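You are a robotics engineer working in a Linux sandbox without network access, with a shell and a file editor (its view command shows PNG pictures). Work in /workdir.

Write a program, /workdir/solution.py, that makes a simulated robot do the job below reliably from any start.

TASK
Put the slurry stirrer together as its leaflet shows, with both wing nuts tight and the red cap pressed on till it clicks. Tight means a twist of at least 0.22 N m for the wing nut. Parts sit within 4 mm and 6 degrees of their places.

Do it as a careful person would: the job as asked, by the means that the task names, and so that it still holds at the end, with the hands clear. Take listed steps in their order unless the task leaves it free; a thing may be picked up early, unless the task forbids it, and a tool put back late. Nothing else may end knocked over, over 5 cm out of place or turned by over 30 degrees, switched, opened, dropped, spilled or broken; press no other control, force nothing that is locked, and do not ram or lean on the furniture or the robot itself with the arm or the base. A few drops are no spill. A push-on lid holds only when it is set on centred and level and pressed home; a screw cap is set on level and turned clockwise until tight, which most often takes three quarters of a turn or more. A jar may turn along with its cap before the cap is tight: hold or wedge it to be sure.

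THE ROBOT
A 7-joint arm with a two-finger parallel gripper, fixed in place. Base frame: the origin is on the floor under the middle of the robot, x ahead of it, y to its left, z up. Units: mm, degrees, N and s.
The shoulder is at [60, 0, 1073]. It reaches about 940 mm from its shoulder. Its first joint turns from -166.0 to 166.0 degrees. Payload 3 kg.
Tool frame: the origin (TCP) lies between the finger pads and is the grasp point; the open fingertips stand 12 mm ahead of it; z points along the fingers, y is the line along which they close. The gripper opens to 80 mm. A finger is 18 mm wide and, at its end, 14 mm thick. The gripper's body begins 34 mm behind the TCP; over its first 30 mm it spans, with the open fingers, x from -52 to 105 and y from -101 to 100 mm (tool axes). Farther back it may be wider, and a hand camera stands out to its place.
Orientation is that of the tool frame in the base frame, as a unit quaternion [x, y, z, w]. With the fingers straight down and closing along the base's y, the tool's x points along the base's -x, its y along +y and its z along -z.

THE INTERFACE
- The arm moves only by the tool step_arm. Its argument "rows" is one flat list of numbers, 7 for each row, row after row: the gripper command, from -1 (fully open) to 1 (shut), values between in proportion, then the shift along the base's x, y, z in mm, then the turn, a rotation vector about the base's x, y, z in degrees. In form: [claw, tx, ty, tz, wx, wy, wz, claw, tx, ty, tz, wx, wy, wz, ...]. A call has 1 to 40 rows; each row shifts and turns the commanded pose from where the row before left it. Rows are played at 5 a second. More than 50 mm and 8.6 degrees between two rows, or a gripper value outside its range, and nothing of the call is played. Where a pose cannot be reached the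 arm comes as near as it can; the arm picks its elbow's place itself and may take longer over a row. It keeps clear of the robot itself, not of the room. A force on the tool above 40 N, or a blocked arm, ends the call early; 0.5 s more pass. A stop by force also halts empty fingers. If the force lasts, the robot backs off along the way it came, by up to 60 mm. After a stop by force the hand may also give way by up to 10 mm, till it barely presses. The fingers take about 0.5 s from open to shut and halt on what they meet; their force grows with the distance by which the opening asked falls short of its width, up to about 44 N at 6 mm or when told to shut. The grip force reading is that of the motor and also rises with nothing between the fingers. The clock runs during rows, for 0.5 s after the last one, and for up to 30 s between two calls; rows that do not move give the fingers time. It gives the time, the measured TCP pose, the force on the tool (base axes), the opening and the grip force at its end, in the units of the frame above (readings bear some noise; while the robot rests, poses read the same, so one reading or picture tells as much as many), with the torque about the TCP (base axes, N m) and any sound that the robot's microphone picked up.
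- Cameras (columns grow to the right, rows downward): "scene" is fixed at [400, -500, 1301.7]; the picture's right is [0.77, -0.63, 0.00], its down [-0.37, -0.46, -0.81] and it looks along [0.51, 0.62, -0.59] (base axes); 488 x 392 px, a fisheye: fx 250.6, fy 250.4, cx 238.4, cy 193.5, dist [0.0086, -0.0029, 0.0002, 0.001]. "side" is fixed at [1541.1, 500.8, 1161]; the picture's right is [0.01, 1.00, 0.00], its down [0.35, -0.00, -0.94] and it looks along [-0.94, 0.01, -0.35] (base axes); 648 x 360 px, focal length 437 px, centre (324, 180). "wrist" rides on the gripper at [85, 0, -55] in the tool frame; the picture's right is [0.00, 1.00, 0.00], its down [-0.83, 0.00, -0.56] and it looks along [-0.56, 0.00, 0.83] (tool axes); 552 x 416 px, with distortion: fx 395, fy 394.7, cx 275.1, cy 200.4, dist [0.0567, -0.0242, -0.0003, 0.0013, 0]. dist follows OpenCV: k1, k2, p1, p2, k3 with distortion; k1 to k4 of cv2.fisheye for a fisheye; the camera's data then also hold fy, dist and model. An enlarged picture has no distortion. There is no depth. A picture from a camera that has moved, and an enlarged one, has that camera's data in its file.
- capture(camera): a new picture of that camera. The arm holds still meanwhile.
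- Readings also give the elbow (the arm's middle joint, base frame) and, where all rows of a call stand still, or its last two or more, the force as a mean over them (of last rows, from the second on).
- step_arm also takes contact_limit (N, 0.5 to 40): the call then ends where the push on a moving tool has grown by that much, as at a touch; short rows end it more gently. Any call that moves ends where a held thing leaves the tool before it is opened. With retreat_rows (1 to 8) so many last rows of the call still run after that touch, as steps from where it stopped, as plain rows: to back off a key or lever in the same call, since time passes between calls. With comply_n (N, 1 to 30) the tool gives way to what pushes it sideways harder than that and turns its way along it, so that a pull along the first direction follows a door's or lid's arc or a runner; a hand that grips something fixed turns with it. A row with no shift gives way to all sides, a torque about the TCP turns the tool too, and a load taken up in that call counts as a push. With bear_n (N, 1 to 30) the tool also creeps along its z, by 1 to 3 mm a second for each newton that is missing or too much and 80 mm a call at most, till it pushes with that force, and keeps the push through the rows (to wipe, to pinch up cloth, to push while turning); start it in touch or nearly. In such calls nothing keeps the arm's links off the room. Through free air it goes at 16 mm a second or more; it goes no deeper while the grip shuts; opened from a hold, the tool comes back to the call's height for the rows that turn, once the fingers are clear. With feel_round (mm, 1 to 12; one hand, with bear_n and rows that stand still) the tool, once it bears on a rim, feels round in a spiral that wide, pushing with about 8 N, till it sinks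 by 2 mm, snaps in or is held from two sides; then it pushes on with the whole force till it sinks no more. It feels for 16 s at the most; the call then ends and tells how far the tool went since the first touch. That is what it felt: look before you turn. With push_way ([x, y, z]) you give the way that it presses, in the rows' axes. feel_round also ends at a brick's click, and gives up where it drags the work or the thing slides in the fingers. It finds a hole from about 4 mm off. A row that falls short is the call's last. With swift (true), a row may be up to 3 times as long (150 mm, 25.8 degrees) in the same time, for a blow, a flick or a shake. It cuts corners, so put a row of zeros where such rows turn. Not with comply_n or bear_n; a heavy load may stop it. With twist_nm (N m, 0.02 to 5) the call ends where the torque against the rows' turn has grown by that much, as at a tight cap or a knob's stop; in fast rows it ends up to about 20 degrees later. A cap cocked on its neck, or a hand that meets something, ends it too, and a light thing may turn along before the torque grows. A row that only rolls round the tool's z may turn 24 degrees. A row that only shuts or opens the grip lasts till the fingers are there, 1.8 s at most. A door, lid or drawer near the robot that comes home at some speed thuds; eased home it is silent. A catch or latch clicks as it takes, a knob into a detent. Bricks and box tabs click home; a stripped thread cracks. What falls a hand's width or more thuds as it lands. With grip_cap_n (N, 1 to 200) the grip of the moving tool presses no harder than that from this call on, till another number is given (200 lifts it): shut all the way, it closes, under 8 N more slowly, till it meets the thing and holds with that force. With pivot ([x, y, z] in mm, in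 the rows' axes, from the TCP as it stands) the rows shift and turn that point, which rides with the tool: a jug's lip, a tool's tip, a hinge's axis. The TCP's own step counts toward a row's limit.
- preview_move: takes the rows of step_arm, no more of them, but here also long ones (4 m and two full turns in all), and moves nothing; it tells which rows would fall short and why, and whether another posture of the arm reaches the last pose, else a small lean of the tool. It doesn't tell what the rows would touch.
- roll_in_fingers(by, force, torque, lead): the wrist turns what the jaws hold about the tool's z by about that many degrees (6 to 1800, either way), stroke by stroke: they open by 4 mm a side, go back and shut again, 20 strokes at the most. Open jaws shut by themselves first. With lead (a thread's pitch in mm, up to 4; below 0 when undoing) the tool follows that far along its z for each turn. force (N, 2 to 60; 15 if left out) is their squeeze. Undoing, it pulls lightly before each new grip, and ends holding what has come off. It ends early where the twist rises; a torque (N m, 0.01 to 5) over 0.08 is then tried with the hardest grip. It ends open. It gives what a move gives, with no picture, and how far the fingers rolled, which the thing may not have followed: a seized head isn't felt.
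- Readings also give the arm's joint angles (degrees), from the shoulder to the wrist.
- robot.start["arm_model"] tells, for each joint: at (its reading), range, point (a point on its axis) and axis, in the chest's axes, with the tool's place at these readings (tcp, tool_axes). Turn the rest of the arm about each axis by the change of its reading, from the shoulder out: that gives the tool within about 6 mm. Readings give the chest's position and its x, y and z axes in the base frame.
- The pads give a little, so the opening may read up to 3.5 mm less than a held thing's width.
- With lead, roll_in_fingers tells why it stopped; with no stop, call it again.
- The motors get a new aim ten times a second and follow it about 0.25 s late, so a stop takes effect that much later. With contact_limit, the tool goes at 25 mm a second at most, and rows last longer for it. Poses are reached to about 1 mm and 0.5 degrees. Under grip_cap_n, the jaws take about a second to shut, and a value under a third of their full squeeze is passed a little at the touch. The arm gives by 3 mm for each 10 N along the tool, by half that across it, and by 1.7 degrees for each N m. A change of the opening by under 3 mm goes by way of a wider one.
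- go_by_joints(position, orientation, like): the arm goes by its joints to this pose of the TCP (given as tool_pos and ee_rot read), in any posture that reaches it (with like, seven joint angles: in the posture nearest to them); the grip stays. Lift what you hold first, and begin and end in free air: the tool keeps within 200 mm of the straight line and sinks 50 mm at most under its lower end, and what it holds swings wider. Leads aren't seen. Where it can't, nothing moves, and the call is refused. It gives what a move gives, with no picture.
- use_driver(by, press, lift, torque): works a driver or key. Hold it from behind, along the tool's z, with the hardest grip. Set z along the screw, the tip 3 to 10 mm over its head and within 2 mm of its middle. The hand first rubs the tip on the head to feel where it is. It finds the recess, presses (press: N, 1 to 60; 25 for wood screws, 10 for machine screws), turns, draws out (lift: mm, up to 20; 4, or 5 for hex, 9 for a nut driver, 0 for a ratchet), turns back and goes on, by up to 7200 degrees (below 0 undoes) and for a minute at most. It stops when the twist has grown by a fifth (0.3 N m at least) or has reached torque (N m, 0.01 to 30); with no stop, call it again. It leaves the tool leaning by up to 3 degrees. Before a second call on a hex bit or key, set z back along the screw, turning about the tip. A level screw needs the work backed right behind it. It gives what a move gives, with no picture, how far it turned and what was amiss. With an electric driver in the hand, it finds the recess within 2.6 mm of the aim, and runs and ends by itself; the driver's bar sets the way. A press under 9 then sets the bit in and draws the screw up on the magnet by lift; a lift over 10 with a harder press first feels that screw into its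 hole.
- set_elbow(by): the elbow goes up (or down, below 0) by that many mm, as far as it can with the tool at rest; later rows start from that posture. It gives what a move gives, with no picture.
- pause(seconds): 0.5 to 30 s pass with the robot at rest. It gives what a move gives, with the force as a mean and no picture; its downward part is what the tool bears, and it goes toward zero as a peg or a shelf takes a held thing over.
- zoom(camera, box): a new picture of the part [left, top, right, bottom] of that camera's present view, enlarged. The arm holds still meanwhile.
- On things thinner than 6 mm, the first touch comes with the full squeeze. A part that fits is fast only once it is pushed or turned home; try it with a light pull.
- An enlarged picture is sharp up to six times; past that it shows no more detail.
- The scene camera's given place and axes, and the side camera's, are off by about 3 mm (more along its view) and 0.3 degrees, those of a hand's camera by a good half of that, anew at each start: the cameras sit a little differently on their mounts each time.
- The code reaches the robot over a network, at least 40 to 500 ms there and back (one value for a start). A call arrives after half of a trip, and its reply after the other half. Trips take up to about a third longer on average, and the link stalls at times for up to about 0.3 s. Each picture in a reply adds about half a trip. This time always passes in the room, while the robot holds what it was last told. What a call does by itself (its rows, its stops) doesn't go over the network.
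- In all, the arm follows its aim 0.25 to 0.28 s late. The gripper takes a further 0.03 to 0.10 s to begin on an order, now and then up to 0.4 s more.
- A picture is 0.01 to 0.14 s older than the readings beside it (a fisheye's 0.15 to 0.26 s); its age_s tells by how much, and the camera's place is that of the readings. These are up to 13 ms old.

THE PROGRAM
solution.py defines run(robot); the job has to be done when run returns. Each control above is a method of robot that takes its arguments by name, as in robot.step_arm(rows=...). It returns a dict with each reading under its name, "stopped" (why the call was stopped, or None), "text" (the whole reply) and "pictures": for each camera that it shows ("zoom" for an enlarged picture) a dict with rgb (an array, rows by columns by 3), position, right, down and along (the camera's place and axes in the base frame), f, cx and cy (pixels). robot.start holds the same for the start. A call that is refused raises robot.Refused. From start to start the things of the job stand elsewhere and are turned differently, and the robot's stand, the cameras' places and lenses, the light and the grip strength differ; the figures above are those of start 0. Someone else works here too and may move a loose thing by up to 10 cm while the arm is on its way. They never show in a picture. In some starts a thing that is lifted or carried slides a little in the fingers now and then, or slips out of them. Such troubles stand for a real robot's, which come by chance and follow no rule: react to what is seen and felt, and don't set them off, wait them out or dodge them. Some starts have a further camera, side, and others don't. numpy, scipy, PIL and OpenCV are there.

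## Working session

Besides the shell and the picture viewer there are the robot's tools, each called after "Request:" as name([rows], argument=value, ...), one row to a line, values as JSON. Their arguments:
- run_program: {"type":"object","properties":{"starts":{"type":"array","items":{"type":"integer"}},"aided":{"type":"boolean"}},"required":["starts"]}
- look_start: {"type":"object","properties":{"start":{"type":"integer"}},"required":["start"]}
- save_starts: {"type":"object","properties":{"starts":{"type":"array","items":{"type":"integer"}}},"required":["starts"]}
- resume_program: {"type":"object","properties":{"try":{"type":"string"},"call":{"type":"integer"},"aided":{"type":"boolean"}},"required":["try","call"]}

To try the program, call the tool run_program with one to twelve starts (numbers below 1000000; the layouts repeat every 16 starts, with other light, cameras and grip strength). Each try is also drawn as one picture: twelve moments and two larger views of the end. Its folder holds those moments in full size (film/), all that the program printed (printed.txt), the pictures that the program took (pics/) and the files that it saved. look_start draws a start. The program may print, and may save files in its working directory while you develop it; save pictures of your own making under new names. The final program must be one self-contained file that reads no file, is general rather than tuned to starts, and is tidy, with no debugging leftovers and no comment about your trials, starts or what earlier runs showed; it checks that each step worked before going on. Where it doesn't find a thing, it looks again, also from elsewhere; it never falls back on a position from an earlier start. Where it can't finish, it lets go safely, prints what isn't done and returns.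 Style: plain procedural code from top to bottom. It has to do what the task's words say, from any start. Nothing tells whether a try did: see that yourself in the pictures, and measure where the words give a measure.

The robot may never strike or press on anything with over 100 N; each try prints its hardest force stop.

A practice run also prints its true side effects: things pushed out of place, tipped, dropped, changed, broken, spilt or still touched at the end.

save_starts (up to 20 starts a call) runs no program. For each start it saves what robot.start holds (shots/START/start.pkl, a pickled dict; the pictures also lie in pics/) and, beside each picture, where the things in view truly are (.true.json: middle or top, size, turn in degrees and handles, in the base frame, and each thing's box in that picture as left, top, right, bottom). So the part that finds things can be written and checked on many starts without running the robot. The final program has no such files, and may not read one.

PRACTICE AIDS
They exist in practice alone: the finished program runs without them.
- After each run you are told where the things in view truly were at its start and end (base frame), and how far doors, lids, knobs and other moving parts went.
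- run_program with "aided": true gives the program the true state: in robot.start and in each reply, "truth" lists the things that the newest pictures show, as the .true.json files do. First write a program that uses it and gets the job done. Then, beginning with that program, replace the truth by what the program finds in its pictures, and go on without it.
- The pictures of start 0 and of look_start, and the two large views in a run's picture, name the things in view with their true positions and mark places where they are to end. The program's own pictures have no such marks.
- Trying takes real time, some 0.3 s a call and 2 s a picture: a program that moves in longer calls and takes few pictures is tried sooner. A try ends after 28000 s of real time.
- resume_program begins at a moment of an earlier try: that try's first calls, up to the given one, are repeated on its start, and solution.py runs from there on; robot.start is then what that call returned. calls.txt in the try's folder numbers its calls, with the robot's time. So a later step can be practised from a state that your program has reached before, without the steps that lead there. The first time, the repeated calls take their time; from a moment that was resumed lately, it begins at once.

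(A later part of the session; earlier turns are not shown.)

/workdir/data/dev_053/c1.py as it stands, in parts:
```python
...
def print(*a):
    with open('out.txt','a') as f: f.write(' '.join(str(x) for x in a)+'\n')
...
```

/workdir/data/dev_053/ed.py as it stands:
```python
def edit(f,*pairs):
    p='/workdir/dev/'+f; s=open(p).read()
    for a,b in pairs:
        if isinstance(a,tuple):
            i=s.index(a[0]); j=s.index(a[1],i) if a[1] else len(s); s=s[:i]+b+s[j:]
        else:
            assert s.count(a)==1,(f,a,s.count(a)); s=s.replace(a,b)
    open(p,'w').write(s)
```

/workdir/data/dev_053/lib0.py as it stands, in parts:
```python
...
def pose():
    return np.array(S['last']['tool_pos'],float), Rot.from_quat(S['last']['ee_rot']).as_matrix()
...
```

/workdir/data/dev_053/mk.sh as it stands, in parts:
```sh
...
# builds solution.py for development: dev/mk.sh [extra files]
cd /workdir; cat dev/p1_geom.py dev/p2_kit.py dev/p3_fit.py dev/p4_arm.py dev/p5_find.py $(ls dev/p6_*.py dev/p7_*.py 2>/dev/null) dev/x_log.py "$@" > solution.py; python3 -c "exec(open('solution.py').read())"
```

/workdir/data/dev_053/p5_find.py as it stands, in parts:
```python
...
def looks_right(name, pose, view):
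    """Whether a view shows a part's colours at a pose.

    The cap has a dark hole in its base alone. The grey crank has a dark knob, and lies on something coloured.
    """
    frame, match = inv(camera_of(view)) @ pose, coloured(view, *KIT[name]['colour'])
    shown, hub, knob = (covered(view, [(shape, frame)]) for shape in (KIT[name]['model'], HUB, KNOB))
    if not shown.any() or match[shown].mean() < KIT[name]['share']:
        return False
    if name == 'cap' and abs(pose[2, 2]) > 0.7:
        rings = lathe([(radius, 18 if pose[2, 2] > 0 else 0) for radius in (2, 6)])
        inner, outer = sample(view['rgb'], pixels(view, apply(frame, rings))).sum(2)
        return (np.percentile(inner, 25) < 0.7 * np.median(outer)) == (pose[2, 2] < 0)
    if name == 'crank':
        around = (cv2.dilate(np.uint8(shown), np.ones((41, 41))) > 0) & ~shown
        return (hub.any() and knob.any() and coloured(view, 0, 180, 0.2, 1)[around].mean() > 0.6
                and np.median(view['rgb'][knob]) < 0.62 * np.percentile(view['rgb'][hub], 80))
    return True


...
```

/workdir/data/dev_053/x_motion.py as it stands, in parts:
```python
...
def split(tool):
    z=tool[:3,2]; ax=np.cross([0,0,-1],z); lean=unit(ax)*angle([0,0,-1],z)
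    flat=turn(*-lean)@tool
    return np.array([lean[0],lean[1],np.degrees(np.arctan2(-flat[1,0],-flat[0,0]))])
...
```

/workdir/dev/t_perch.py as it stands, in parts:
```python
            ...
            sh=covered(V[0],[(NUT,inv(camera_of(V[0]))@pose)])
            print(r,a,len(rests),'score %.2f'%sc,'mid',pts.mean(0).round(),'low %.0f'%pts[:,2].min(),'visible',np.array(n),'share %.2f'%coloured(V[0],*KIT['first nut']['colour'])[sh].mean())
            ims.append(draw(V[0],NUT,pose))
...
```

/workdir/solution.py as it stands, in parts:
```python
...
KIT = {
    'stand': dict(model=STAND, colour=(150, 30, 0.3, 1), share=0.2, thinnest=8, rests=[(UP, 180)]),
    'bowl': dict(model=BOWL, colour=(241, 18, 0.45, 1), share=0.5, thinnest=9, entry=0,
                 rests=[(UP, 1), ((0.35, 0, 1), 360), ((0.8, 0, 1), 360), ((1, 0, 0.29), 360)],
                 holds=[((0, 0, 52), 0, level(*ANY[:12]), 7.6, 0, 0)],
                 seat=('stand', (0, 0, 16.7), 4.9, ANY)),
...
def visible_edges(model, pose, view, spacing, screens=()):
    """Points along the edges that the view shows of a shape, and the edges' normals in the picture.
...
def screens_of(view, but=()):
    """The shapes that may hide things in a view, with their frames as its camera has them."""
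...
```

```bash
cd /workdir; cat dev/p4*.py; cat dev/p6*.py
```

```text
# ---------------------------------------------------------------- the hand's shape, and the room it needs

DOWN, EMPTY, UPPER_ARM, FOREARM = turn(y=180), 1.5, 327, 393
MOUNT = shift(85, 0, -55) @ turn(y=-34.2) @ turn(z=90)
PALM = np.concatenate([surface([block(-20, 20, -101, 101, -60, -34), block(-26, 26, -101, 101, -100, -60),
                                block(-53, -22, -17, 17, -86, -47),
                                fin([(26, -102), (90, -88), (110, -71), (96, -50), (72, -65), (26, -88)], 28, 0)], 5),
                       surface([lathe([(0, -270), (55, -270), (55, -100), (0, -100)], sides=24)], 12)])
KNUCKLE = surface([lathe([(0, -65), (45, -48), (65, 0), (45, 48), (0, 65)], sides=16)], 15)
CELL, CELLS, MARGINS = 2.0, 1200, (2, 5, 9, 15, 25, 45)


@functools.cache
def fingers(width):
    solids = [block(-9, 9, 0, 14, -6, 12), fin([(7, -6), (12, -34), (27, -34), (27, -22), (16, -6)], 22, 90)]
    solids = [apply(shift(y=width / 2), solid) for solid in solids]
    return build(solids + [apply(turn(z=180), solid) for solid in solids], 4)


def knuckle(tool):
    """Where the arm's sixth joint is for a pose of the hand."""
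    axis = tool[:3, 2]
    wrist = tool[:3, 3] - 207 * axis
    reach = wrist - SHOULDER
    return wrist - 88 * unit(reach - axis * (reach @ axis))


def body(tool):
    return np.concatenate([apply(tool, PALM), KNUCKLE + knuckle(tool)])


def cells(points):
    return tuple(np.clip(points[:, :2] / CELL + CELLS / 2, 0, CELLS - 1).astype(int).T)


def middles(indices):
    """The points on the board's level in the middle of the given cells."""
    return np.insert((np.add(indices, 0.5) - CELLS / 2) * CELL, 2, STATE['floor'], axis=-1)


def relief(points, margins=MARGINS):
    """Height maps over the given points, grown by each of the margins."""
    heights = np.zeros((CELLS, CELLS), np.float32)
    np.maximum.at(heights, cells(points), points[:, 2])
    discs = [cv2.getStructuringElement(cv2.MORPH_ELLIPSE, (2 * round(m / CELL) + 1,) * 2) for m in margins]
    return {margin: cv2.dilate(heights, disc) + margin for margin, disc in zip(margins, discs)}


def clearance(points, maps):
    """The widest margin by which all the points stay over a relief; 0 if they touch it."""
    where = cells(points)
    return max((margin for margin, heights in maps.items() if (points[:, 2] > heights[where]).all()), default=0)


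def obstacles(without=None, offset=0):
    """The relief of all that stands on the table."""
    known = [apply(pose, KIT[name]['model']['points']) for name, pose in STATE['poses'].items() if name != without]
    return relief(np.concatenate([STATE['clutter'] + offset, *known]))


def roll(tool):
    """How far the last joint is from the middle of its range."""
    return attitude(tool)[2] - bearing(tool[:3, 3] - SHOULDER) - 45


def attitude(tool):
    """The hand's lean (about x and y) and its heading, counted so that the last joint needn't pass its stop."""
    lean = unit(np.array([tool[1, 2], -tool[0, 2], 0])) * angle(-UP, tool[:3, 2])
    middle = bearing(tool[:3, 3] - SHOULDER) + 45 + STATE['overrun']
    return np.array([lean[0], lean[1], middle + wrap(bearing(-(turn(*-lean) @ tool)[:3, 0]) - middle)])


def strain(tool):
    """From 0 for an easy pose to 1 and more at the ends of the arm's reach and of its wrist's bend and roll."""
    reach = knuckle(tool) - SHOULDER
    stretch, outward = np.linalg.norm(reach), unit(reach * [1, 1, 0])
    corner = np.arccos(np.clip((stretch ** 2 + FOREARM ** 2 - UPPER_ARM ** 2) / (2 * stretch * FOREARM), -1, 1))
    bend = np.degrees(np.arcsin(reach[2] / stretch) - corner - np.arctan2(tool[2, 2], tool[:3, 2] @ outward))
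    return max(0, (stretch - 660) / 58, (300 - stretch) / 70, (20 - bend) / 28, (abs(roll(tool)) - 110) / 72) ** 2


# ---------------------------------------------------------------- moving and looking


def note(reply):
    """Keeps a reply's readings. The hand's pose is corrected by what the camera's pose last told of it."""
    reading = shift(*reply['tool_pos'])
    reading[:3, :3] = Rotation.from_quat(reply['ee_rot']).as_matrix()
    tool = turn(*STATE['bias'][3:]) @ reading
    tool[:3, 3] = reading[:3, 3] + STATE['bias'][:3]
    STATE.update(reply=reply, tool=tool, overrun=0, heard=STATE['heard'] + reply['text'].partition('heard')[2])
    if abs(roll(tool)) > 160:
        STATE['overrun'] = 25 * np.sign(-45 - reply['joint angles'][6])
    return reply


def difference(goal, pose):
    return np.r_[goal[:3, 3] - pose[:3, 3], rotvec(goal @ inv(pose))]


def play(steps, **limits):
    """Plays steps (shift and turn) with the present grip; gives the last reply."""
    for first in range(0, len(steps), 40):
        rows = [float(number) for step in steps[first:first + 40] for number in (STATE['claw'], *step)]
        reply = note(STATE['robot'].step_arm(rows=rows, **limits))
        if reply['stopped'] or 'heard' in reply['text']: print('   >', reply['stopped'], '|', reply['text'].partition('heard')[2][:60].split('\n')[0], reply['ft_force'], reply['grip_width'])  # DEV
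        if STATE['held'] and reply['grip_width'] < EMPTY:
            STATE['held'] = None
            raise Trouble('it slipped out of the fingers')
        if reply['stopped']:
            break
    return STATE['reply']


def between(start, goal, stride=45, sweep=8):
    """Poses from start to goal, at most stride mm and sweep degrees apart."""
    first, change = attitude(start), attitude(goal) - attitude(start)
    way = goal[:3, 3] - start[:3, 3]
    count = 1 + int(max(np.linalg.norm(way) / stride, (np.linalg.norm(change[:2]) + abs(change[2])) / sweep))
    return [shift(*(start[:3, 3] + way * s)) @ turn(*(first + change * s)[:2]) @ turn(z=first[2] + change[2] * s) @ DOWN
            for s in np.linspace(0, 1, count + 1)]


def steps_through(poses, stride=45, sweep=8):
    path = [pose for start, goal in zip(poses, poses[1:]) for pose in between(start, goal, stride, sweep)[1:]]
    return [difference(after, before) for before, after in zip(poses[:1] + path, path)]


def move(*goals):
    """Goes through free air by way of the given poses."""
    if play(steps_through([STATE['tool'], *goals]) + [STILL])['stopped']:
        raise Trouble('a move was cut short: ' + STATE['reply']['stopped'])


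def settle(goal, within=0.4):
    """Comes to a pose as exactly as the arm can."""
    for _ in range(4):
        if np.abs(difference(goal, STATE['tool'])).max() < within:
            break
        move(goal)


def feel_to(goal, limit=5):
    """Goes straight to a pose, or until something is touched; gives how far over that pose the hand then is."""
    play(steps_through([STATE['tool'], goal], stride=4), contact_limit=limit)
    return STATE['tool'][2, 3] - goal[2, 3]


def unwind():
    """Brings the shoulder joint back in line with the hand, high over the table, if it has drifted round."""
    joints, azimuth = STATE['reply']['joint angles'], bearing(apply(STATE['tool'], -207 * UP) - SHOULDER)
    if abs(joints[0] - azimuth) > 55:
        move(shift(z=max(0, STATE['floor'] + 340 - STATE['tool'][2, 3])) @ STATE['tool'])
        with contextlib.suppress(STATE['robot'].Refused):
            note(STATE['robot'].go_by_joints(position=STATE['reply']['tool_pos'], orientation=STATE['reply']['ee_rot'],
                                             like=[azimuth, 10, 0, joints[3], 0, joints[5], -45 - roll(STATE['tool'])]))
        print('unwound', joints, STATE['reply']['joint angles'])  # DEV


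def crossing(route, maps):
    """The hand's pose and those of a route, raised to the lowest level at which the hand and its load pass clear."""
    route, load = [STATE['tool'], *route], [fingers(round(STATE['reply']['grip_width']))['points']]
    if STATE['held']:
        load.append(apply(STATE['grip'], KIT[STATE['held']]['model']['points'][::3]))
    for height in max(route[0][2, 3], route[-1][2, 3]) + np.arange(0, 400, 15):
        raised = [shift(z=height - pose[2, 3]) @ pose for pose in route]
        swept = ((points, need) for ends in zip(raised, raised[1:]) for pose in between(*ends, stride=15)
                 for points, need in ((body(pose), 15), (apply(pose, np.concatenate(load)), 9)))
        if all(points[:, 2].min() > STATE['floor'] + 35 and clearance(points, maps) >= need for points, need in swept):
            break
    return raised


def lower_to(goal, limit, slack):
    """Feels its way down to a pose, with a second and firmer try if it is stopped more than slack short of it."""
    if all(feel_to(goal, force) > slack for force in (limit, limit + 5)):
        raise Trouble('the hand met something on its way down')


def travel(goal):
    """Goes up, across and down to a pose, no higher than what stands in the way calls for."""
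    unwind()
    raised = crossing([goal], obstacles())
    if goal[2, 3] > STATE['floor'] + 250 or raised[-1][2, 3] < goal[2, 3] + 1:
        move(*raised, goal)
    else:
        move(*raised)
        lower_to(goal, 7, 5)


def in_reach(*goals):
    """Whether the arm can go down to each of the poses in turn."""
    route = [STATE['tool']] + [shift(z=rise) @ goal for goal in goals for rise in (120, 0, 120)]
    rows = [float(number) for step in steps_through(route[:-1], 150, 30) for number in (STATE['claw'], *step)]
    with contextlib.suppress(STATE['robot'].Refused):
        text = STATE['robot'].preview_move(rows=rows)['text']
        if 'short' in text: print('   preview', [attitude(goal).round() for goal in goals], len(rows) // 7, text[:150])  # DEV
        return 'short' not in text
    print('   preview refused')  # DEV
    return False


def jaws(width=None, squeeze=200):
    """Opens the jaws to a width, or shuts them with no more than the given force."""
    STATE['claw'] = 1.0 if width is None else 1 - min(width, 80) / 40
    return play([STILL], grip_cap_n=squeeze)['grip_width']


def look(points=None, margin=10):
    """A view from the hand's camera, enlarged round the given points if there are any."""
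    lens = STATE['robot'].start['pictures']['wrist']
    size = np.array(lens['rgb'].shape[1::-1])
    low, high = np.zeros(2), size
    if points is not None:
        seen = apply(inv(STATE['tool'] @ STATE['mount']), points)
        places = np.clip(seen[:, :2] / np.maximum(seen[:, 2:], 10) * lens['f'] + [lens['cx'], lens['cy']], 0, size)
        span = np.ptp(places, axis=0) + 2 * margin * lens['f'] / max(seen[:, 2].mean(), 30)
        half = size / 2 * np.clip((span / size).max(), 1 / 6, 1)
        middle = np.clip((places.min(0) + places.max(0)) / 2, half, size - half)
        low, high = middle - half, middle + half
    picture = STATE['robot'].zoom(camera='wrist', box=[round(edge) for edge in (*low, *high)])['pictures']['zoom']
    camera = shift(*picture['position'])
    camera[:3, :3] = Rotation.from_matrix(np.c_[picture['right'], picture['down'], picture['along']]).as_matrix()
    STATE['bias'] += difference(camera @ inv(MOUNT), STATE['tool'])
    width = note(STATE['reply'])['grip_width']
    return make_view(picture, STATE['tool'], width)


def screened(target, camera, maps):
    """Whether something in the relief stands between the camera and a target."""
    ray = camera[:3, 3] - target
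    return clearance(target + np.arange(30, np.linalg.norm(ray), 3)[:, None] * unit(ray), maps) < 5


def go_and_face(target, distance, sight=-UP, lowest=0, other=None):
    """Takes the camera to where it faces the target from that distance, as nearly along sight as reach and room allow.

    The hand stays over lowest, and the line of sight differs clearly from other. Tells whether there is such a pose.
    """
    maps, now, options = obstacles(), attitude(STATE['tool']), []
    for heading in range(0, 360, 15):
        for pitch in (50, 34, 22, 10, 0, -12, -22):
            tool = turn(z=heading) @ DOWN @ turn(y=pitch)
            camera = tool @ MOUNT
            tool = shift(*(target - camera[:3, 2] * distance - camera[:3, 3])) @ tool
            cost = angle(camera[:3, 2], sight) + 50 * strain(tool) + 0.05 * abs(attitude(tool)[2] - now[2])
            if strain(tool) < 0.8 and abs(roll(tool)) < 150 and (other is None or angle(camera[:3, 2], other) > 20):
                options.append((cost + 0.2 * abs(pitch) + 25 * screened(target, tool @ MOUNT, maps), tool))
    for _, tool in sorted(options, key=lambda option: option[0]):
        points = np.concatenate([body(tool), apply(tool, fingers(80)['points'])])
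        if points[:, 2].min() > lowest and clearance(points, maps) >= 25:
            travel(tool)
            if STATE['claw'] > -1 and not STATE['held']:
                jaws(80)
            return True
    return False


# ---------------------------------------------------------------- choosing holds and places

SPARE, DOUBTS = 14, (0, 3, 6, 9, 12)


def burden(tool, width, maps):
    """What speaks against a pose of the hand with its jaws that far open: infinite if it cannot be had."""
    hand = body(tool)
    if strain(tool) > 0.97 or hand[:, 2].min() < STATE['floor'] + 3:
        return np.inf
    room, finger_room = clearance(hand, maps), clearance(apply(tool, fingers(round(width))['points']), maps)
    if not room or not finger_room:
        return np.inf
    return 120 / room + 30 / finger_room + 30 * strain(tool)


def pinches(name):
    """Holds of last resort, across a part's middle along any level line that the jaws can span."""
    points, found = KIT[name]['model']['points'], []
    for line in level(*ANY[:12]) @ STATE['poses'][name][:3, :3]:
        along = (points - points.mean(0)) @ line
        if np.ptp(along) < 55:
            found.append((points.mean(0) + line * (along.min() + along.max()) / 2, 6, [line], np.ptp(along), 0, 120))
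    return found


def blindness(name, grip):
    """What speaks against a grip because the crank's knob, or the fingers round it, would hide its hub."""
    if name != 'crank':
        return 0
    top = HUB['points'][HUB['points'][:, 2] > 15][::4]
    return 35 * hidden(top, (inv(grip) @ MOUNT)[:3, 3], KNOB).mean() ** 2 + max(0, -grip[0, 3] - 10)


def holds(name, maps):
    """The ways to take a part as it lies, the best first: (cost, the part's pose in the hand, width)."""
    pose = STATE['poses'][name]
    points = apply(pose, KIT[name]['model']['points'])
    own, found = relief(points, (2,)), []
    for point, ahead, lines, width, askew, cost in KIT[name]['holds'] + pinches(name):
        tips = fingers(round(width + SPARE))['points']
        for line, side, lean in itertools.product(lines, (1, -1), np.arange(-180, 180, 7.5)):
            square = pose @ shift(*point) @ swing([0, 1, 0], side * line) @ turn(y=lean)
            if square[2, 2] > -0.6:
                continue
            slope = np.degrees(np.arcsin(square[2, 1]))
            for ease in {0} | ({min(askew, abs(slope)) * share for share in (0.5, 1)} if abs(slope) > 6 else {0}):
                axis = square[:3, :3].T @ unit(np.cross(UP, square[:3, 1]))
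                tool = square @ turn(*axis * ease * np.sign(slope)) @ shift(z=-ahead)
                ends = apply(tool, tips)
                ground = np.where(STATE['board'][cells(ends)] > 0, STATE['floor'], points[:, 2].min())
                ground = np.maximum(ground + 1.5, np.minimum(maps[2][cells(ends)] + 0.1, points[:, 2].min() + 4))
                rise = max(0, (ground - ends[:, 2]).max())
                tool = shift(z=rise) @ tool
                if rise < 8 and clearance(apply(tool, np.concatenate([tips, PALM])), own):
                    again = sum(angle(tool[:3, 0], old[:3, 0]) + angle(tool[:3, 2], old[:3, 2]) < 25
                                for old in STATE['failed'])
                    total = cost + burden(tool, width + SPARE, maps) + 0.3 * angle(tool[:3, 2], -UP) + 0.3 * ease
                    grip = inv(tool) @ pose
                    found.append((total + rise + 40 * again + blindness(name, grip), grip, width))
    return sorted((hold for hold in found if hold[0] < np.inf), key=lambda hold: hold[0])


def seat_of(name, heading=0, base=None):
    """The pose in which a part is to be let go; base is the pose of the part that it goes on."""
    under, tip, depth, _ = KIT[name]['seat']
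    base = STATE['poses'][under] if base is None else base
    return shift(*(apply(base, tip) - depth * UP)) @ turn(z=bearing(base[:3, 0]) + heading)


def best_seat(name, grip, width, maps):
    """The cost of putting a part on with this grip, and the best heading for it."""
    lean = angle(grip[:3, 2], -UP)
    options = [(np.inf, 0)]
    if lean < (9 if 'nut' in name else 26):
        for heading in KIT[name]['seat'][3]:
            tools = [seat_of(name, heading - a) @ inv(grip) for a in (range(0, 181, 45) if 'nut' in name else [0])]
            if 'nut' not in name or 75 < roll(tools[0]) <= 105:
                cost = max(burden(tool, width + SPARE, maps) for tool in tools)
                options.append((cost + 0.3 * lean + 0.01 * abs(roll(tools[0])), heading))
    return min(options)


def free_spots(maps):
    """The spots on the board with the most room round them, and how much that is."""
    room = CELL * cv2.distanceTransform(np.uint8(maps[2] < STATE['floor']), cv2.DIST_L2, 5)
    room, spots = np.float32(np.minimum(room, STATE['board'] + 10) * (STATE['board'] > 25)), []
    room = np.minimum(room, 0.5 * room + cv2.GaussianBlur(room, (0, 0), 60 / CELL))
    while len(spots) < 8 and room.max() > 30:
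        row, column = np.unravel_index(room.argmax(), room.shape)
        spots.append((middles([row, column]), room.max()))
        cv2.circle(room, (int(column), int(row)), round(70 / CELL), 0, -1)
    return spots


@functools.cache
def tumbles(name):
    """Directions of a part that may point up as it is let go, and for each how badly it then comes to rest."""
    points = KIT[name]['model']['points']
    corners = points[ConvexHull(points).vertices] - points.mean(0)
    tilts = np.radians(np.arange(8, 180, 8))
    ups = starts = np.r_[[UP], lathe(zip(np.sin(tilts), np.cos(tilts)), sides=24).reshape(-1, 3)]
    for _ in range(150):
        lowest = corners[(ups @ corners.T).argmin(1)]
        ups = unit(ups + 0.02 * unit(lowest - ups * (lowest * ups).sum(1, keepdims=True)))
    tilt, fall = np.degrees(np.arccos(np.clip([ups[:, 2], (ups * starts).sum(1)], -1, 1)))
    near = starts @ starts.T > 0.97
    return starts, 1.5 * near @ tilt / near.sum(1) + 0.8 * fall


def rests_for(name, grip, width):
    """The few best poses, over the origin, in which a part can be let go from a grip; each with its cost."""
    model, tips, found = KIT[name]['model'], apply(inv(grip), fingers(round(width + SPARE))['points']), []
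    ups, costs = tumbles(name)
    leans = np.degrees(np.arccos(np.clip(-ups @ grip[2, :3], -1, 1)))
    drops = np.maximum((ups @ model['points'][::5].T).min(1) - (ups @ tips.T).min(1), 0)
    costs = costs + 0.3 * leans + 5 * drops + sum(30 * (ups @ up > 0.95) for up in STATE['tried'])
    for index in np.argsort(costs):
        if leans[index] < 54 and drops[index] < 8 and all(pose[2, :3] @ ups[index] < 0.97 for _, pose in found):
            found.append((costs[index], laid(model, ups[index])))
            if len(found) == 5:
                break
    return found


def best_rest(name, grip, width, maps, spots, bound=400):
    """The cost of setting a part down with this grip so that it ends as upright as can be, and the pose for that.

    There is no pose if it would cost more than bound.
    """
    best, points = (bound, None), KIT[name]['model']['points'][::9]
    picked = STATE['tool'] if STATE['held'] else STATE['taken'] @ inv(grip)
    for rest_cost, pose in rests_for(name, grip, width):
        for heading in range(0, 360, 30) if rest_cost + 20 < best[0] else ():
            twist = abs(wrap(attitude(turn(z=heading) @ pose @ inv(grip))[2] - attitude(picked)[2]))
            for spot, _ in spots:
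                goal = shift(*spot) @ turn(z=heading) @ pose
                cost = rest_cost + 0.04 * (np.linalg.norm((spot - picked[:3, 3])[:2]) + twist)
                if pose[2, 2] < 0.5:
                    cost += 0.2 * angle(goal[:2, 2], (SHOULDER - spot)[:2])
                if cost + 12 < best[0] and STATE['board'][cells(apply(goal, points))].min() > 8:
                    cost += 400 / max(clearance(apply(goal, points), maps), 0.1)
                    cost += burden(goal @ inv(grip), width + SPARE, maps) if cost < best[0] else 0
                    best = min(best, (cost, goal), key=lambda option: option[0])
    return best


def plans(name, maps):
    """Holds with which a part can be put on or else be set down better, the best first: (cost, grip, width, goal)."""
    options, spots = [], free_spots(maps)
    for cost, grip, width in holds(name, maps):
        onward, heading = best_seat(name, grip, width, maps)
        if onward < np.inf:
            options.append((cost + onward, grip, width, seat_of(name, heading)))
        else:
            bound = sorted([option[0] for option in options] + [500] * 4)[3] - cost - 30
            onward, goal = best_rest(name, grip, width, maps, spots, bound) if bound > 20 else (0, None)
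            options += [] if goal is None else [(cost + onward + 30, grip, width, goal)]
        if sum(option[0] < cost + 8 for option in options) > 8:
            break
    return sorted(options, key=lambda option: option[0])[:15]


def choose_hold(name):
    """The part's pose in the hand and its width there, for the best hold that the arm reaches; None if there is none.

    Edges are mapped a little too wide, so where room is short the nearest clutter is taken to be that much farther.
    """
    pose = STATE['poses'][name]
    STATE['taken'] = pose
    offsets = (STATE['clutter'] - pose[:3, 3]) * [1, 1, 0]
    away = unit(offsets[np.linalg.norm(offsets, axis=1) < 90].sum(0))
    options = []
    unwind()
    for doubt in DOUBTS:
        options += [(cost + 12 * doubt, *plan) for cost, *plan in plans(name, obstacles(name, doubt * away))]
        options.sort(key=lambda option: option[0])
        while options and (options[0][0] < 150 + 12 * doubt or doubt == DOUBTS[-1]):
            total = options[0][0]  # DEV
            _, grip, width, goal = options.pop(0)
            if in_reach(pose @ inv(grip), goal @ inv(grip)):
                print(name, 'hold', width, inv(grip)[:3, 3].round(), 'cost', total, 'doubt', doubt, 'pick', attitude(pose @ inv(grip)).round(), 'place', attitude(goal @ inv(grip)).round(), 'at', apply(inv(STATE['poses']['stand']), goal[:3, 3]).round(), 'tilt', round(angle(goal[:3, 2], UP)))  # DEV
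                STATE['goal'] = goal  # DEV
                return grip, width
    return None


def choose_drag(name):
    """A pose of the shut fingers behind a part, or else pressed on its top, and a stroke that takes it to more room."""
    maps, points = obstacles(name), apply(STATE['poses'][name], KIT[name]['model']['points'])
    own, middle, options = relief(points, (2,)), points.mean(0), []

    def room(stroke):
        inside = STATE['board'][cells(points + stroke)]
        return (sum(np.sqrt(clearance(points + share * stroke, maps)) for share in (0.25, 0.5, 0.75, 1))
                + 0.2 * np.minimum(inside, 30).mean()) * (np.median(inside) > 10)

    stroke = max(60 * np.array(level(*ANY)), key=room)
    offsets = [0.6 * (point - middle) - back * stroke for point in points[::len(points) // 30] for back in (0, 0.45)]
    for offset, heading, pitch in itertools.product(offsets, ANY[::2], (-30, 0, 30)):
        tool = shift(*middle + offset) @ turn(z=heading) @ DOWN @ turn(y=pitch) @ shift(9 * np.sign(pitch), 0, -12)
        tips = apply(tool, fingers(0)['points'])
        here, ahead = ((own[2][cells(tips + share * stroke)] - tips[:, 2]).max() for share in (0, 0.35))
        rise = max(here + 1, STATE['floor'] + 3 - tips[:, 2].min())
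        catch = np.clip(ahead - rise, 0, 25)
        tool = shift(z=rise if catch > 6 else here - 6) @ tool
        cost = max(burden(shift(*share * stroke) @ tool, 0, maps) for share in (0, 1))
        if cost < np.inf and (catch > 6 or rise < here + 2) and clearance(apply(tool, PALM), own):
            options.append((cost - 3 * catch + 0.5 * abs(np.cross(offset, unit(stroke))[2]) + 0.2 * abs(pitch), tool))
    for _, tool in sorted(options, key=lambda option: option[0])[:10]:
        if room(stroke) > 8 and in_reach(tool, shift(*stroke) @ tool):
            return tool, stroke
    raise Trouble('there is no room to take hold of it')
```

```bash
cd /workdir; grep -h "inspected at" runs/*/out.txt | python3 -c "
import sys,re
n=0
for l in sys.stdin:
    m=re.match(r'(.*) inspected at \[(.*?)\].*tilt (\S+) yaw (\S+) score (\S+)',l.strip())
    if not m: continue
    n+=1
    name=m[1].split('  ')[-1].strip(); p=[float(x) for x in m[2].split()]; s=float(m[5])
    want={'bowl':11.8,'paddle':15.5,'bar':97,'first nut':111,'second nut':111,'crank':113.5,'cap':129.5}
    k=[k for k in want if name.endswith(k)][0]
    if p[2]<want[k]-5 and s>0.3: print(k,p,m[3][:5],round(s,2))
print(n)
"; ls runs | tail -30
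```

```text
bar [-1.31, -26.4, 90.67] 19.64 0.67
785
049_start313
049_start314
049_start315
050_start314
050_start315
051_start315
052_start1004
052_start1006
052_start1007
052_start1010
052_start1011
052_start1018
052_start1019
052_start1020
052_start1022
052_start1027
052_start1034
052_start1035
053_start404
053_start405
053_start406
053_start407
053_start408
053_start409
053_start410
053_start411
053_start412
053_start413
053_start414
053_start415
```

```bash
cd /workdir; python3 - <<'E'
exec(open('dev/ed.py').read())
edit('p5_find.py',
('''    """Whether a view shows a part's colours at a pose.
''','''    """Whether a view shows a part's colours at a pose, and enough of the part past the known ones to tell.
'''),
('''    if not shown.any() or match[shown].mean() < KIT[name]['share']:
        return False
''','''    whole, in_sight = (len(visible_edges(KIT[name]['model'], frame, view, 5, screens)[0])
                       for screens in ((), screens_of(view, [name])))
    if in_sight <= 0.4 * whole or match[shown].mean() < KIT[name]['share']:
        return False
'''))
E
sed -i "s/print(r,a,len(rests),'score %.2f'%sc,/print(r,a,len(rests),'score %.2f'%sc,looks_right('first nut',pose,V[0]),/" dev/t_perch.py; python3 dev/t_perch.py 2>&1 | tail -15; python3 dev/mkfinal.py; cp solution.py data/final_054.py; rm -rf data/dev_054; mkdir data/dev_054; cp dev/p[1-7]_*.py data/dev_054/
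```

```text
053_start404 211 5 score 0.13 True mid [-103.    1.  129.] low 114 visible [1. 1.] share 0.49
053_start404 211 40 score 0.88 False mid [-89.  -6.  94.] low 83 visible [0.   0.04] share 0.77
053_start404 223 5 score 0.80 False mid [-88.  -6.  96.] low 84 visible [0.02 0.08] share 0.73
053_start404 223 40 score 0.80 False mid [-90.  -6.  96.] low 85 visible [0.02 0.06] share 0.72
053_start404 237 5 score 0.83 False mid [-89.  -7.  96.] low 86 visible [0.04 0.07] share 0.66
053_start404 237 40 score 0.86 False mid [-90.  -7.  96.] low 85 visible [0.03 0.07] share 0.64
053_start406 213 5 none
053_start406 213 40 score 0.85 False mid [-86.  -7.  90.] low 79 visible [0.  0.1] share 0.14
053_start406 225 5 none
053_start406 225 40 score 0.81 False mid [-86.  -6.  89.] low 78 visible [0.   0.32] share 0.26
053_start406 283 5 none
053_start406 283 40 score 0.13 True mid [-69. -13. 129.] low 113 visible [1. 1.] share 0.43
/workdir/solution.py 1578 lines
```

Request:
run_program(starts=[500,501,502,503,504,505,506,507,508,509,510,511], aided=false)

```text
start 500: the program ran to its end; ended at 784 s after 478 calls; force stops 0; side effects: none; picture: runs/054_start500/film.png
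truly, at the start (base frame, mm): small stirrer bowl middle [330.0, 707.0, 795.0], turned -45.0 degrees; stirrer paddle middle [735.0, 486.0, 818.0], turned -46.0 degrees; bridge bar middle [377.0, 441.0, 766.0], turned -43.0 degrees; crank middle [487.0, 209.0, 778.0], turned 173.0 degrees; wing nut middle [138.0, 590.0, 772.0], turned 139.0 degrees; wing nut middle [421.0, 315.0, 772.0], turned 103.0 degrees; shaft cap middle [345.0, 387.0, 768.0], turned 91.0 degrees; plywood work board middle [448.0, 511.0, 754.0], turned -45.0 degrees; stirrer stand middle [483.0, 547.0, 819.0], turned -45.0 degrees
truly, at the end (base frame, mm): small stirrer bowl middle [483.0, 547.0, 807.0], turned 46.0 degrees; stirrer paddle middle [483.0, 547.0, 836.0], turned -135.0 degrees; bridge bar middle [482.0, 547.0, 863.0], turned -45.0 degrees; crank middle [502.0, 528.0, 895.0], turned -45.0 degrees; wing nut middle [555.0, 474.0, 883.0], turned 131.0 degrees; wing nut middle [411.0, 619.0, 883.0], turned -121.0 degrees; shaft cap middle [483.0, 547.0, 898.0], turned -136.0 degrees; stirrer stand middle [483.0, 546.0, 819.0], turned -45.0 degrees; plywood work board middle [448.0, 511.0, 754.0], turned -45.0 degrees
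The stirrer is put together.

start 501: the program ran to its end; ended at 967 s after 498 calls; force stops 0; side effects: none; picture: runs/054_start501/film.png
truly, at the start (base frame, mm): small stirrer bowl middle [294.0, 813.0, 795.0], turned -45.0 degrees; stirrer paddle middle [600.0, 518.0, 820.0], turned 113.0 degrees; bridge bar middle [342.0, 547.0, 766.0], turned -43.0 degrees; crank middle [540.0, 435.0, 782.0], turned 139.0 degrees; wing nut middle [116.0, 714.0, 772.0], turned 35.0 degrees; wing nut middle [182.0, 777.0, 772.0], turned 144.0 degrees; shaft cap middle [288.0, 524.0, 768.0], turned 162.0 degrees; plywood work board middle [412.0, 617.0, 754.0], turned -45.0 degrees; stirrer stand middle [448.0, 653.0, 819.0], turned -45.0 degrees
truly, at the end (base frame, mm): small stirrer bowl middle [448.0, 653.0, 807.0], turned -31.0 degrees; stirrer paddle middle [448.0, 653.0, 836.0], turned 135.0 degrees; bridge bar middle [450.0, 652.0, 863.0], turned 134.0 degrees; crank middle [468.0, 634.0, 895.0], turned -45.0 degrees; wing nut middle [377.0, 725.0, 883.0], turned 75.0 degrees; wing nut middle [520.0, 580.0, 883.0], turned 155.0 degrees; shaft cap middle [448.0, 653.0, 898.0], turned -153.0 degrees; stirrer stand middle [449.0, 652.0, 819.0], turned -45.0 degrees; plywood work board middle [413.0, 618.0, 754.0], turned -45.0 degrees
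The stirrer is put together.

start 502: the program ran to its end; ended at 957 s after 463 calls; force stops 0; side effects: none; picture: runs/054_start502/film.png
truly, at the start (base frame, mm): small stirrer bowl middle [179.0, 805.0, 795.0], turned -130.0 degrees; stirrer paddle middle [524.0, 462.0, 820.0], turned 42.0 degrees; bridge bar middle [235.0, 511.0, 766.0], turned -43.0 degrees; crank middle [453.0, 357.0, 782.0], turned -147.0 degrees; wing nut middle [83.0, 574.0, 772.0], turned -143.0 degrees; wing nut middle [203.0, 456.0, 772.0], turned 126.0 degrees; shaft cap middle [168.0, 510.0, 768.0], turned 137.0 degrees; plywood work board middle [306.0, 582.0, 754.0], turned -45.0 degrees; stirrer stand middle [342.0, 617.0, 819.0], turned -45.0 degrees
truly, at the end (base frame, mm): small stirrer bowl middle [341.0, 618.0, 807.0], turned -134.0 degrees; stirrer paddle middle [341.0, 618.0, 836.0], turned 135.0 degrees; bridge bar middle [341.0, 620.0, 863.0], turned -45.0 degrees; crank middle [360.0, 598.0, 895.0], turned -46.0 degrees; wing nut middle [270.0, 691.0, 883.0], turned -102.0 degrees; wing nut middle [414.0, 547.0, 883.0], turned 61.0 degrees; shaft cap middle [341.0, 618.0, 898.0], turned -118.0 degrees; stirrer stand middle [342.0, 619.0, 819.0], turned -45.0 degrees; plywood work board middle [306.0, 582.0, 754.0], turned -45.0 degrees
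The stirrer is put together.

start 503: the program ran to its end; ended at 786 s after 477 calls; force stops 0; side effects: none; picture: runs/054_start503/film.png
truly, at the start (base frame, mm): small stirrer bowl middle [330.0, 636.0, 795.0], turned -45.0 degrees; stirrer paddle middle [683.0, 402.0, 820.0], turned -134.0 degrees; bridge bar middle [377.0, 370.0, 766.0], turned -43.0 degrees; crank middle [625.0, 308.0, 782.0], turned 73.0 degrees; wing nut middle [213.0, 421.0, 763.0], turned 165.0 degrees; wing nut middle [159.0, 467.0, 763.0], turned -165.0 degrees; shaft cap middle [348.0, 283.0, 759.0], turned 175.0 degrees; plywood work board middle [448.0, 441.0, 754.0], turned -45.0 degrees; stirrer stand middle [483.0, 476.0, 819.0], turned -45.0 degrees
truly, at the end (base frame, mm): small stirrer bowl middle [483.0, 479.0, 807.0], turned -45.0 degrees; stirrer paddle middle [483.0, 478.0, 836.0], turned 135.0 degrees; bridge bar middle [483.0, 476.0, 863.0], turned -45.0 degrees; crank middle [503.0, 459.0, 895.0], turned -45.0 degrees; wing nut middle [411.0, 548.0, 883.0], turned 106.0 degrees; wing nut middle [555.0, 403.0, 883.0], turned -132.0 degrees; shaft cap middle [483.0, 478.0, 898.0], turned -91.0 degrees; stirrer stand middle [483.0, 476.0, 819.0], turned -45.0 degrees; plywood work board middle [448.0, 441.0, 754.0], turned -45.0 degrees
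The stirrer is put together.

start 504: the program ran to its end; ended at 1246 s after 685 calls; force stops 0; side effects: none; picture: runs/054_start504/film.png
truly, at the start (base frame, mm): small stirrer bowl middle [583.0, 617.0, 795.0], turned -90.0 degrees; stirrer paddle middle [626.0, 180.0, 820.0], turned -26.0 degrees; bridge bar middle [412.0, 424.0, 766.0], turned 70.0 degrees; crank middle [455.0, 257.0, 782.0], turned -132.0 degrees; wing nut middle [397.0, 697.0, 772.0], turned -94.0 degrees; wing nut middle [408.0, 652.0, 772.0], turned 4.0 degrees; shaft cap middle [505.0, 168.0, 768.0], turned -97.0 degrees
truly, at the end (base frame, mm): small stirrer bowl middle [579.0, 395.0, 807.0], turned 105.0 degrees; stirrer paddle middle [579.0, 395.0, 836.0], turned -90.0 degrees; bridge bar middle [578.0, 394.0, 863.0], turned 90.0 degrees; crank middle [579.0, 367.0, 895.0], turned -90.0 degrees; wing nut middle [578.0, 293.0, 883.0], turned 122.0 degrees; wing nut middle [579.0, 497.0, 883.0], turned 166.0 degrees; shaft cap middle [579.0, 395.0, 898.0], turned -95.0 degrees; stirrer stand middle [579.0, 395.0, 819.0], turned -90.0 degrees; plywood work board middle [528.0, 395.0, 754.0], turned -90.0 degrees
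The first nut: it slipped out of the fingers.
The first nut: it turned as the fingers closed.
The first nut: it slipped out of the fingers.
The first nut: it is no longer where it was.
The stirrer is put together.

start 505: the program ran to its end; ended at 982 s after 529 calls; force stops 0; side effects: none; picture: runs/054_start505/film.png
truly, at the start (base frame, mm): small stirrer bowl middle [400.0, 707.0, 795.0], turned -45.0 degrees; stirrer paddle middle [723.0, 412.0, 820.0], turned -25.0 degrees; bridge bar middle [390.0, 428.0, 766.0], turned 152.0 degrees; crank middle [533.0, 318.0, 782.0], turned 169.0 degrees; wing nut middle [229.0, 641.0, 772.0], turned 23.0 degrees; wing nut middle [180.0, 589.0, 759.0], turned -73.0 degrees; shaft cap middle [635.0, 228.0, 768.0], turned 123.0 degrees
truly, at the end (base frame, mm): small stirrer bowl middle [554.0, 548.0, 807.0], turned -45.0 degrees; stirrer paddle middle [553.0, 548.0, 836.0], turned -45.0 degrees; bridge bar middle [554.0, 549.0, 863.0], turned 135.0 degrees; crank middle [573.0, 529.0, 895.0], turned -46.0 degrees; wing nut middle [482.0, 620.0, 883.0], turned -140.0 degrees; wing nut middle [626.0, 475.0, 883.0], turned 132.0 degrees; shaft cap middle [553.0, 548.0, 898.0], turned -105.0 degrees; stirrer stand middle [554.0, 548.0, 819.0], turned -45.0 degrees; plywood work board middle [519.0, 511.0, 754.0], turned -45.0 degrees
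The stirrer is put together.

start 506: the program ran to its end; ended at 1050 s after 542 calls; force stops 0; side effects: none; picture: runs/054_start506/film.png
truly, at the start (base frame, mm): small stirrer bowl middle [365.0, 742.0, 795.0], turned -45.0 degrees; stirrer paddle middle [693.0, 468.0, 820.0], turned -137.0 degrees; bridge bar middle [412.0, 476.0, 766.0], turned -43.0 degrees; crank middle [434.0, 320.0, 773.0], turned -29.0 degrees; wing nut middle [319.0, 616.0, 772.0], turned 42.0 degrees; shaft cap middle [363.0, 390.0, 759.0], turned 1.0 degrees; plywood work board middle [483.0, 547.0, 754.0], turned -45.0 degrees; stirrer stand middle [518.0, 582.0, 819.0], turned -45.0 degrees
truly, at the end (base frame, mm): small stirrer bowl middle [518.0, 583.0, 807.0], turned -135.0 degrees; stirrer paddle middle [518.0, 582.0, 836.0], turned 135.0 degrees; bridge bar middle [519.0, 583.0, 863.0], turned -45.0 degrees; crank middle [537.0, 563.0, 895.0], turned -46.0 degrees; wing nut middle [447.0, 655.0, 883.0], turned 62.0 degrees; wing nut middle [590.0, 510.0, 883.0], turned -136.0 degrees; shaft cap middle [518.0, 582.0, 898.0], turned 45.0 degrees; stirrer stand middle [519.0, 582.0, 819.0], turned -45.0 degrees; plywood work board middle [483.0, 547.0, 754.0], turned -45.0 degrees
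The bowl: it is no longer where it was.
The stirrer is put together.

start 507: the program ran to its end; ended at 2751 s after 1168 calls; force stops 0; side effects: stir nut on the floor; picture: runs/054_start507/film.png
truly, at the start (base frame, mm): small stirrer bowl middle [330.0, 707.0, 795.0], turned -45.0 degrees; stirrer paddle middle [692.0, 471.0, 820.0], turned 137.0 degrees; bridge bar middle [386.0, 373.0, 766.0], turned -62.0 degrees; crank middle [584.0, 187.0, 780.0], turned 131.0 degrees; wing nut middle [293.0, 534.0, 772.0], turned 163.0 degrees; wing nut middle [170.0, 530.0, 763.0], turned 114.0 degrees; shaft cap middle [658.0, 325.0, 768.0], turned -20.0 degrees
truly, at the end (base frame, mm): small stirrer bowl middle [482.0, 547.0, 807.0], turned 46.0 degrees; stirrer paddle middle [482.0, 548.0, 836.0], turned 45.0 degrees; bridge bar middle [483.0, 547.0, 863.0], turned -45.0 degrees; crank middle [584.0, 186.0, 779.0], turned 131.0 degrees; wing nut middle [411.0, 619.0, 883.0], turned -147.0 degrees; wing nut middle [221.0, 425.0, 8.0], turned 86.0 degrees; shaft cap middle [658.0, 325.0, 768.0], turned -20.0 degrees
The second nut: it slipped out of the fingers.
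The second nut: it is nowhere to be seen.
The second nut: it is nowhere to be seen.
The second nut: it is nowhere to be seen.
The second nut: it is nowhere to be seen.
The second nut: it is nowhere to be seen.
The second nut: it is nowhere to be seen.
Stopping: the second nut could not be dealt with.
Not done: second nut, crank, cap

start 508: the program ran to its end; ended at 919 s after 532 calls; force stops 0; side effects: none; picture: runs/054_start508/film.png
truly, at the start (base frame, mm): small stirrer bowl middle [259.0, 778.0, 795.0], turned -45.0 degrees; stirrer paddle middle [582.0, 483.0, 820.0], turned -25.0 degrees; bridge bar middle [260.0, 460.0, 765.0], turned -43.0 degrees; crank middle [523.0, 356.0, 782.0], turned -143.0 degrees; wing nut middle [98.0, 695.0, 772.0], turned 38.0 degrees; wing nut middle [306.0, 515.0, 772.0], turned -2.0 degrees; shaft cap middle [381.0, 367.0, 768.0], turned 58.0 degrees; plywood work board middle [377.0, 582.0, 754.0], turned -45.0 degrees; stirrer stand middle [412.0, 617.0, 819.0], turned -45.0 degrees
truly, at the end (base frame, mm): small stirrer bowl middle [412.0, 619.0, 807.0], turned -59.0 degrees; stirrer paddle middle [412.0, 618.0, 836.0], turned -43.0 degrees; bridge bar middle [413.0, 618.0, 863.0], turned -45.0 degrees; crank middle [432.0, 600.0, 895.0], turned -42.0 degrees; wing nut middle [484.0, 545.0, 883.0], turned 58.0 degrees; wing nut middle [341.0, 690.0, 883.0], turned 60.0 degrees; shaft cap middle [412.0, 618.0, 898.0], turned -31.0 degrees; stirrer stand middle [412.0, 618.0, 819.0], turned -45.0 degrees; plywood work board middle [377.0, 582.0, 754.0], turned -45.0 degrees
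The bowl: it is no longer where it was.
The stirrer is put together.

start 509: the program ran to its end; ended at 993 s after 484 calls; force stops 0; side effects: none; picture: runs/054_start509/film.png
truly, at the start (base frame, mm): small stirrer bowl middle [188.0, 636.0, 795.0], turned -45.0 degrees; stirrer paddle middle [598.0, 415.0, 817.0], turned -76.0 degrees; bridge bar middle [235.0, 370.0, 766.0], turned -43.0 degrees; crank middle [424.0, 260.0, 782.0], turned -55.0 degrees; wing nut middle [83.0, 386.0, 763.0], turned -32.0 degrees; wing nut middle [206.0, 261.0, 763.0], turned -42.0 degrees; shaft cap middle [404.0, 161.0, 768.0], turned -50.0 degrees; low brown carton middle [-30.0, 783.0, 797.0], turned 135.0 degrees
truly, at the end (base frame, mm): small stirrer bowl middle [342.0, 476.0, 807.0], turned -21.0 degrees; stirrer paddle middle [342.0, 475.0, 836.0], turned -45.0 degrees; bridge bar middle [342.0, 476.0, 863.0], turned -45.0 degrees; crank middle [361.0, 456.0, 895.0], turned -46.0 degrees; wing nut middle [271.0, 548.0, 883.0], turned -105.0 degrees; wing nut middle [415.0, 403.0, 883.0], turned 60.0 degrees; shaft cap middle [342.0, 475.0, 898.0], turned -99.0 degrees; stirrer stand middle [343.0, 475.0, 819.0], turned -45.0 degrees; plywood work board middle [306.0, 441.0, 754.0], turned -45.0 degrees
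The stirrer is put together.

start 510: the program ran to its end; ended at 991 s after 540 calls; force stops 0; side effects: none; picture: runs/054_start510/film.png
truly, at the start (base frame, mm): small stirrer bowl middle [336.0, 745.0, 795.0], turned -136.0 degrees; stirrer paddle middle [748.0, 466.0, 819.0], turned 52.0 degrees; bridge bar middle [365.0, 462.0, 766.0], turned -65.0 degrees; crank middle [586.0, 412.0, 782.0], turned -148.0 degrees; wing nut middle [209.0, 562.0, 772.0], turned -58.0 degrees; wing nut middle [262.0, 432.0, 763.0], turned -36.0 degrees; shaft cap middle [682.0, 356.0, 768.0], turned -126.0 degrees; plywood work board middle [448.0, 511.0, 754.0], turned -45.0 degrees
truly, at the end (base frame, mm): small stirrer bowl middle [482.0, 548.0, 807.0], turned -135.0 degrees; stirrer paddle middle [482.0, 547.0, 836.0], turned 136.0 degrees; bridge bar middle [483.0, 546.0, 863.0], turned -45.0 degrees; crank middle [501.0, 528.0, 895.0], turned -45.0 degrees; wing nut middle [411.0, 618.0, 883.0], turned -105.0 degrees; wing nut middle [555.0, 474.0, 883.0], turned 45.0 degrees; shaft cap middle [482.0, 547.0, 898.0], turned 23.0 degrees; stirrer stand middle [483.0, 546.0, 819.0], turned -45.0 degrees; plywood work board middle [447.0, 511.0, 754.0], turned -45.0 degrees
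The paddle: it slipped out of the fingers.
The stirrer is put together.

start 511: the program ran to its end; ended at 1041 s after 606 calls; force stops 0; side effects: none; picture: runs/054_start511/film.png
truly, at the start (base frame, mm): small stirrer bowl middle [325.0, 796.0, 795.0], turned -32.0 degrees; stirrer paddle middle [637.0, 501.0, 820.0], turned 42.0 degrees; bridge bar middle [376.0, 441.0, 766.0], turned -62.0 degrees; crank middle [438.0, 524.0, 782.0], turned -43.0 degrees; wing nut middle [111.0, 653.0, 763.0], turned 90.0 degrees; wing nut middle [247.0, 531.0, 765.0], turned -115.0 degrees; shaft cap middle [614.0, 353.0, 768.0], turned -134.0 degrees; plywood work board middle [448.0, 582.0, 754.0], turned -45.0 degrees
truly, at the end (base frame, mm): small stirrer bowl middle [483.0, 618.0, 807.0], turned -15.0 degrees; stirrer paddle middle [482.0, 617.0, 836.0], turned -137.0 degrees; bridge bar middle [483.0, 617.0, 863.0], turned -45.0 degrees; crank middle [501.0, 597.0, 895.0], turned -47.0 degrees; wing nut middle [556.0, 545.0, 883.0], turned 151.0 degrees; wing nut middle [411.0, 689.0, 883.0], turned -100.0 degrees; shaft cap middle [482.0, 617.0, 898.0], turned 16.0 degrees; stirrer stand middle [484.0, 617.0, 819.0], turned -45.0 degrees; plywood work board middle [448.0, 582.0, 754.0], turned -45.0 degrees
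The paddle: it slipped out of the fingers.
The crank: it has shifted in the fingers.
The stirrer is put together.
```

```bash
cd /workdir; cmp solution.py data/final_054.py && echo same; ls runs/054_start507 | head; ls runs/054_start507/film; sed -n 1,3p runs/054_start507/calls.txt; awk 'NR>=280 && NR<=400' runs/054_start507/calls.txt | cut -c1-60 | paste - - - - | head -40; cat dev/t_pics.py
```

```text
same
calls.txt
film
film.png
pics
printed.txt
solution.py
00_0s.png
01_61s.png
02_143s.png
03_250s.png
04_395s.png
05_603s.png
06_946s.png
07_1165s.png
08_1457s.png
09_1806s.png
10_2350s.png
11_2751s.png
1 0.2 s zoom
2 2.3 s step_arm
3 4.6 s go_by_joints
280 565.3 s step_arm	281 567.7 s step_arm	282 569.0 s step_arm	283 571.5 s step_arm
284 572.9 s step_arm	285 575.5 s step_arm	286 576.8 s step_arm	287 579.2 s step_arm
288 580.4 s step_arm	289 582.8 s step_arm	290 584.0 s step_arm	291 586.4 s step_arm
292 587.8 s step_arm	293 590.4 s step_arm	294 591.7 s step_arm	295 594.2 s step_arm
296 595.6 s step_arm	297 599.0 s step_arm	298 601.0 s step_arm	299 603.4 s step_arm
300 604.6 s step_arm	301 607.2 s step_arm	302 608.9 s step_arm	303 611.3 s step_arm
304 612.9 s step_arm	305 615.4 s step_arm	306 616.6 s step_arm	307 619.0 s step_arm
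308 620.8 s step_arm	309 623.2 s step_arm	310 624.4 s step_arm	311 626.8 s step_arm
312 628.0 s step_arm	313 630.8 s step_arm	314 632.1 s step_arm	315 633.5 s step_arm
316 635.0 s step_arm	317 636.4 s step_arm	318 637.8 s step_arm	319 639.2 s step_arm
320 640.6 s step_arm	321 642.0 s step_arm	322 643.4 s step_arm	323 644.9 s step_arm
324 646.3 s step_arm	325 649.1 s step_arm	326 650.4 s step_arm	327 650.7 s zoom
328 651.1 s zoom	329 654.7 s step_arm	330 655.0 s zoom	331 655.4 s zoom
332 656.8 s preview_move	333 658.2 s step_arm	334 663.0 s step_arm	335 671.8 s step_arm
336 675.2 s step_arm	337 675.5 s zoom	338 676.9 s step_arm	339 678.1 s step_arm
340 681.8 s step_arm	341 683.4 s step_arm	342 684.4 s step_arm	343 687.1 s step_arm
344 688.3 s step_arm	345 689.7 s step_arm	346 696.9 s step_arm	347 698.3 s step_arm
348 698.6 s zoom	349 699.0 s zoom	350 702.6 s step_arm	351 702.9 s zoom
352 703.4 s zoom	353 709.5 s step_arm	354 709.8 s zoom	355 712.9 s step_arm
356 713.2 s zoom	357 724.4 s step_arm	358 724.7 s zoom	359 726.2 s step_arm
360 726.5 s zoom	361 728.1 s step_arm	362 728.4 s zoom	363 732.7 s step_arm
364 733.0 s zoom	365 734.6 s step_arm	366 734.9 s zoom	367 736.5 s step_arm
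368 736.8 s zoom	369 741.1 s step_arm	370 741.4 s zoom	371 743.0 s step_arm
372 743.3 s zoom	373 744.9 s step_arm	374 745.2 s zoom	375 748.1 s step_arm
376 748.4 s zoom	377 749.9 s step_arm	378 750.2 s zoom	379 751.8 s step_arm
380 752.1 s zoom	381 757.6 s step_arm	382 757.9 s zoom	383 762.0 s step_arm
384 762.3 s zoom	385 766.4 s step_arm	386 766.7 s zoom	387 770.0 s step_arm
388 770.3 s zoom	389 778.0 s step_arm	390 778.3 s zoom	391 785.9 s step_arm
392 786.2 s zoom	393 801.7 s step_arm	394 802.0 s zoom	395 803.5 s step_arm
396 803.8 s zoom	397 805.4 s step_arm	398 805.7 s zoom	399 807.2 s step_arm
400 810.8 s go_by_joints			
# t_pics.py out cols scale RUN call call ... : the program's own zooms of a run that has no dev log
exec(open('/workdir/dev/off.py').read())
import glob
r=sys.argv[4]; L=open(f'/workdir/runs/{r}/calls.txt').read().split('\n')
z=[int(l.split()[0]) for l in L if l.endswith('zoom')]
F=sorted(glob.glob(f'/workdir/runs/{r}/pics/*zoom.png'),key=lambda f:int(os.path.basename(f).split('_')[0]))
ims=[label(cv2.imread(F[z.index(int(c))])[...,::-1].copy(),c) for c in sys.argv[5:]]
print([F[z.index(int(c))][-12:] for c in sys.argv[5:]])
sheet(ims,int(sys.argv[2]),sys.argv[1],float(sys.argv[3]))
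```

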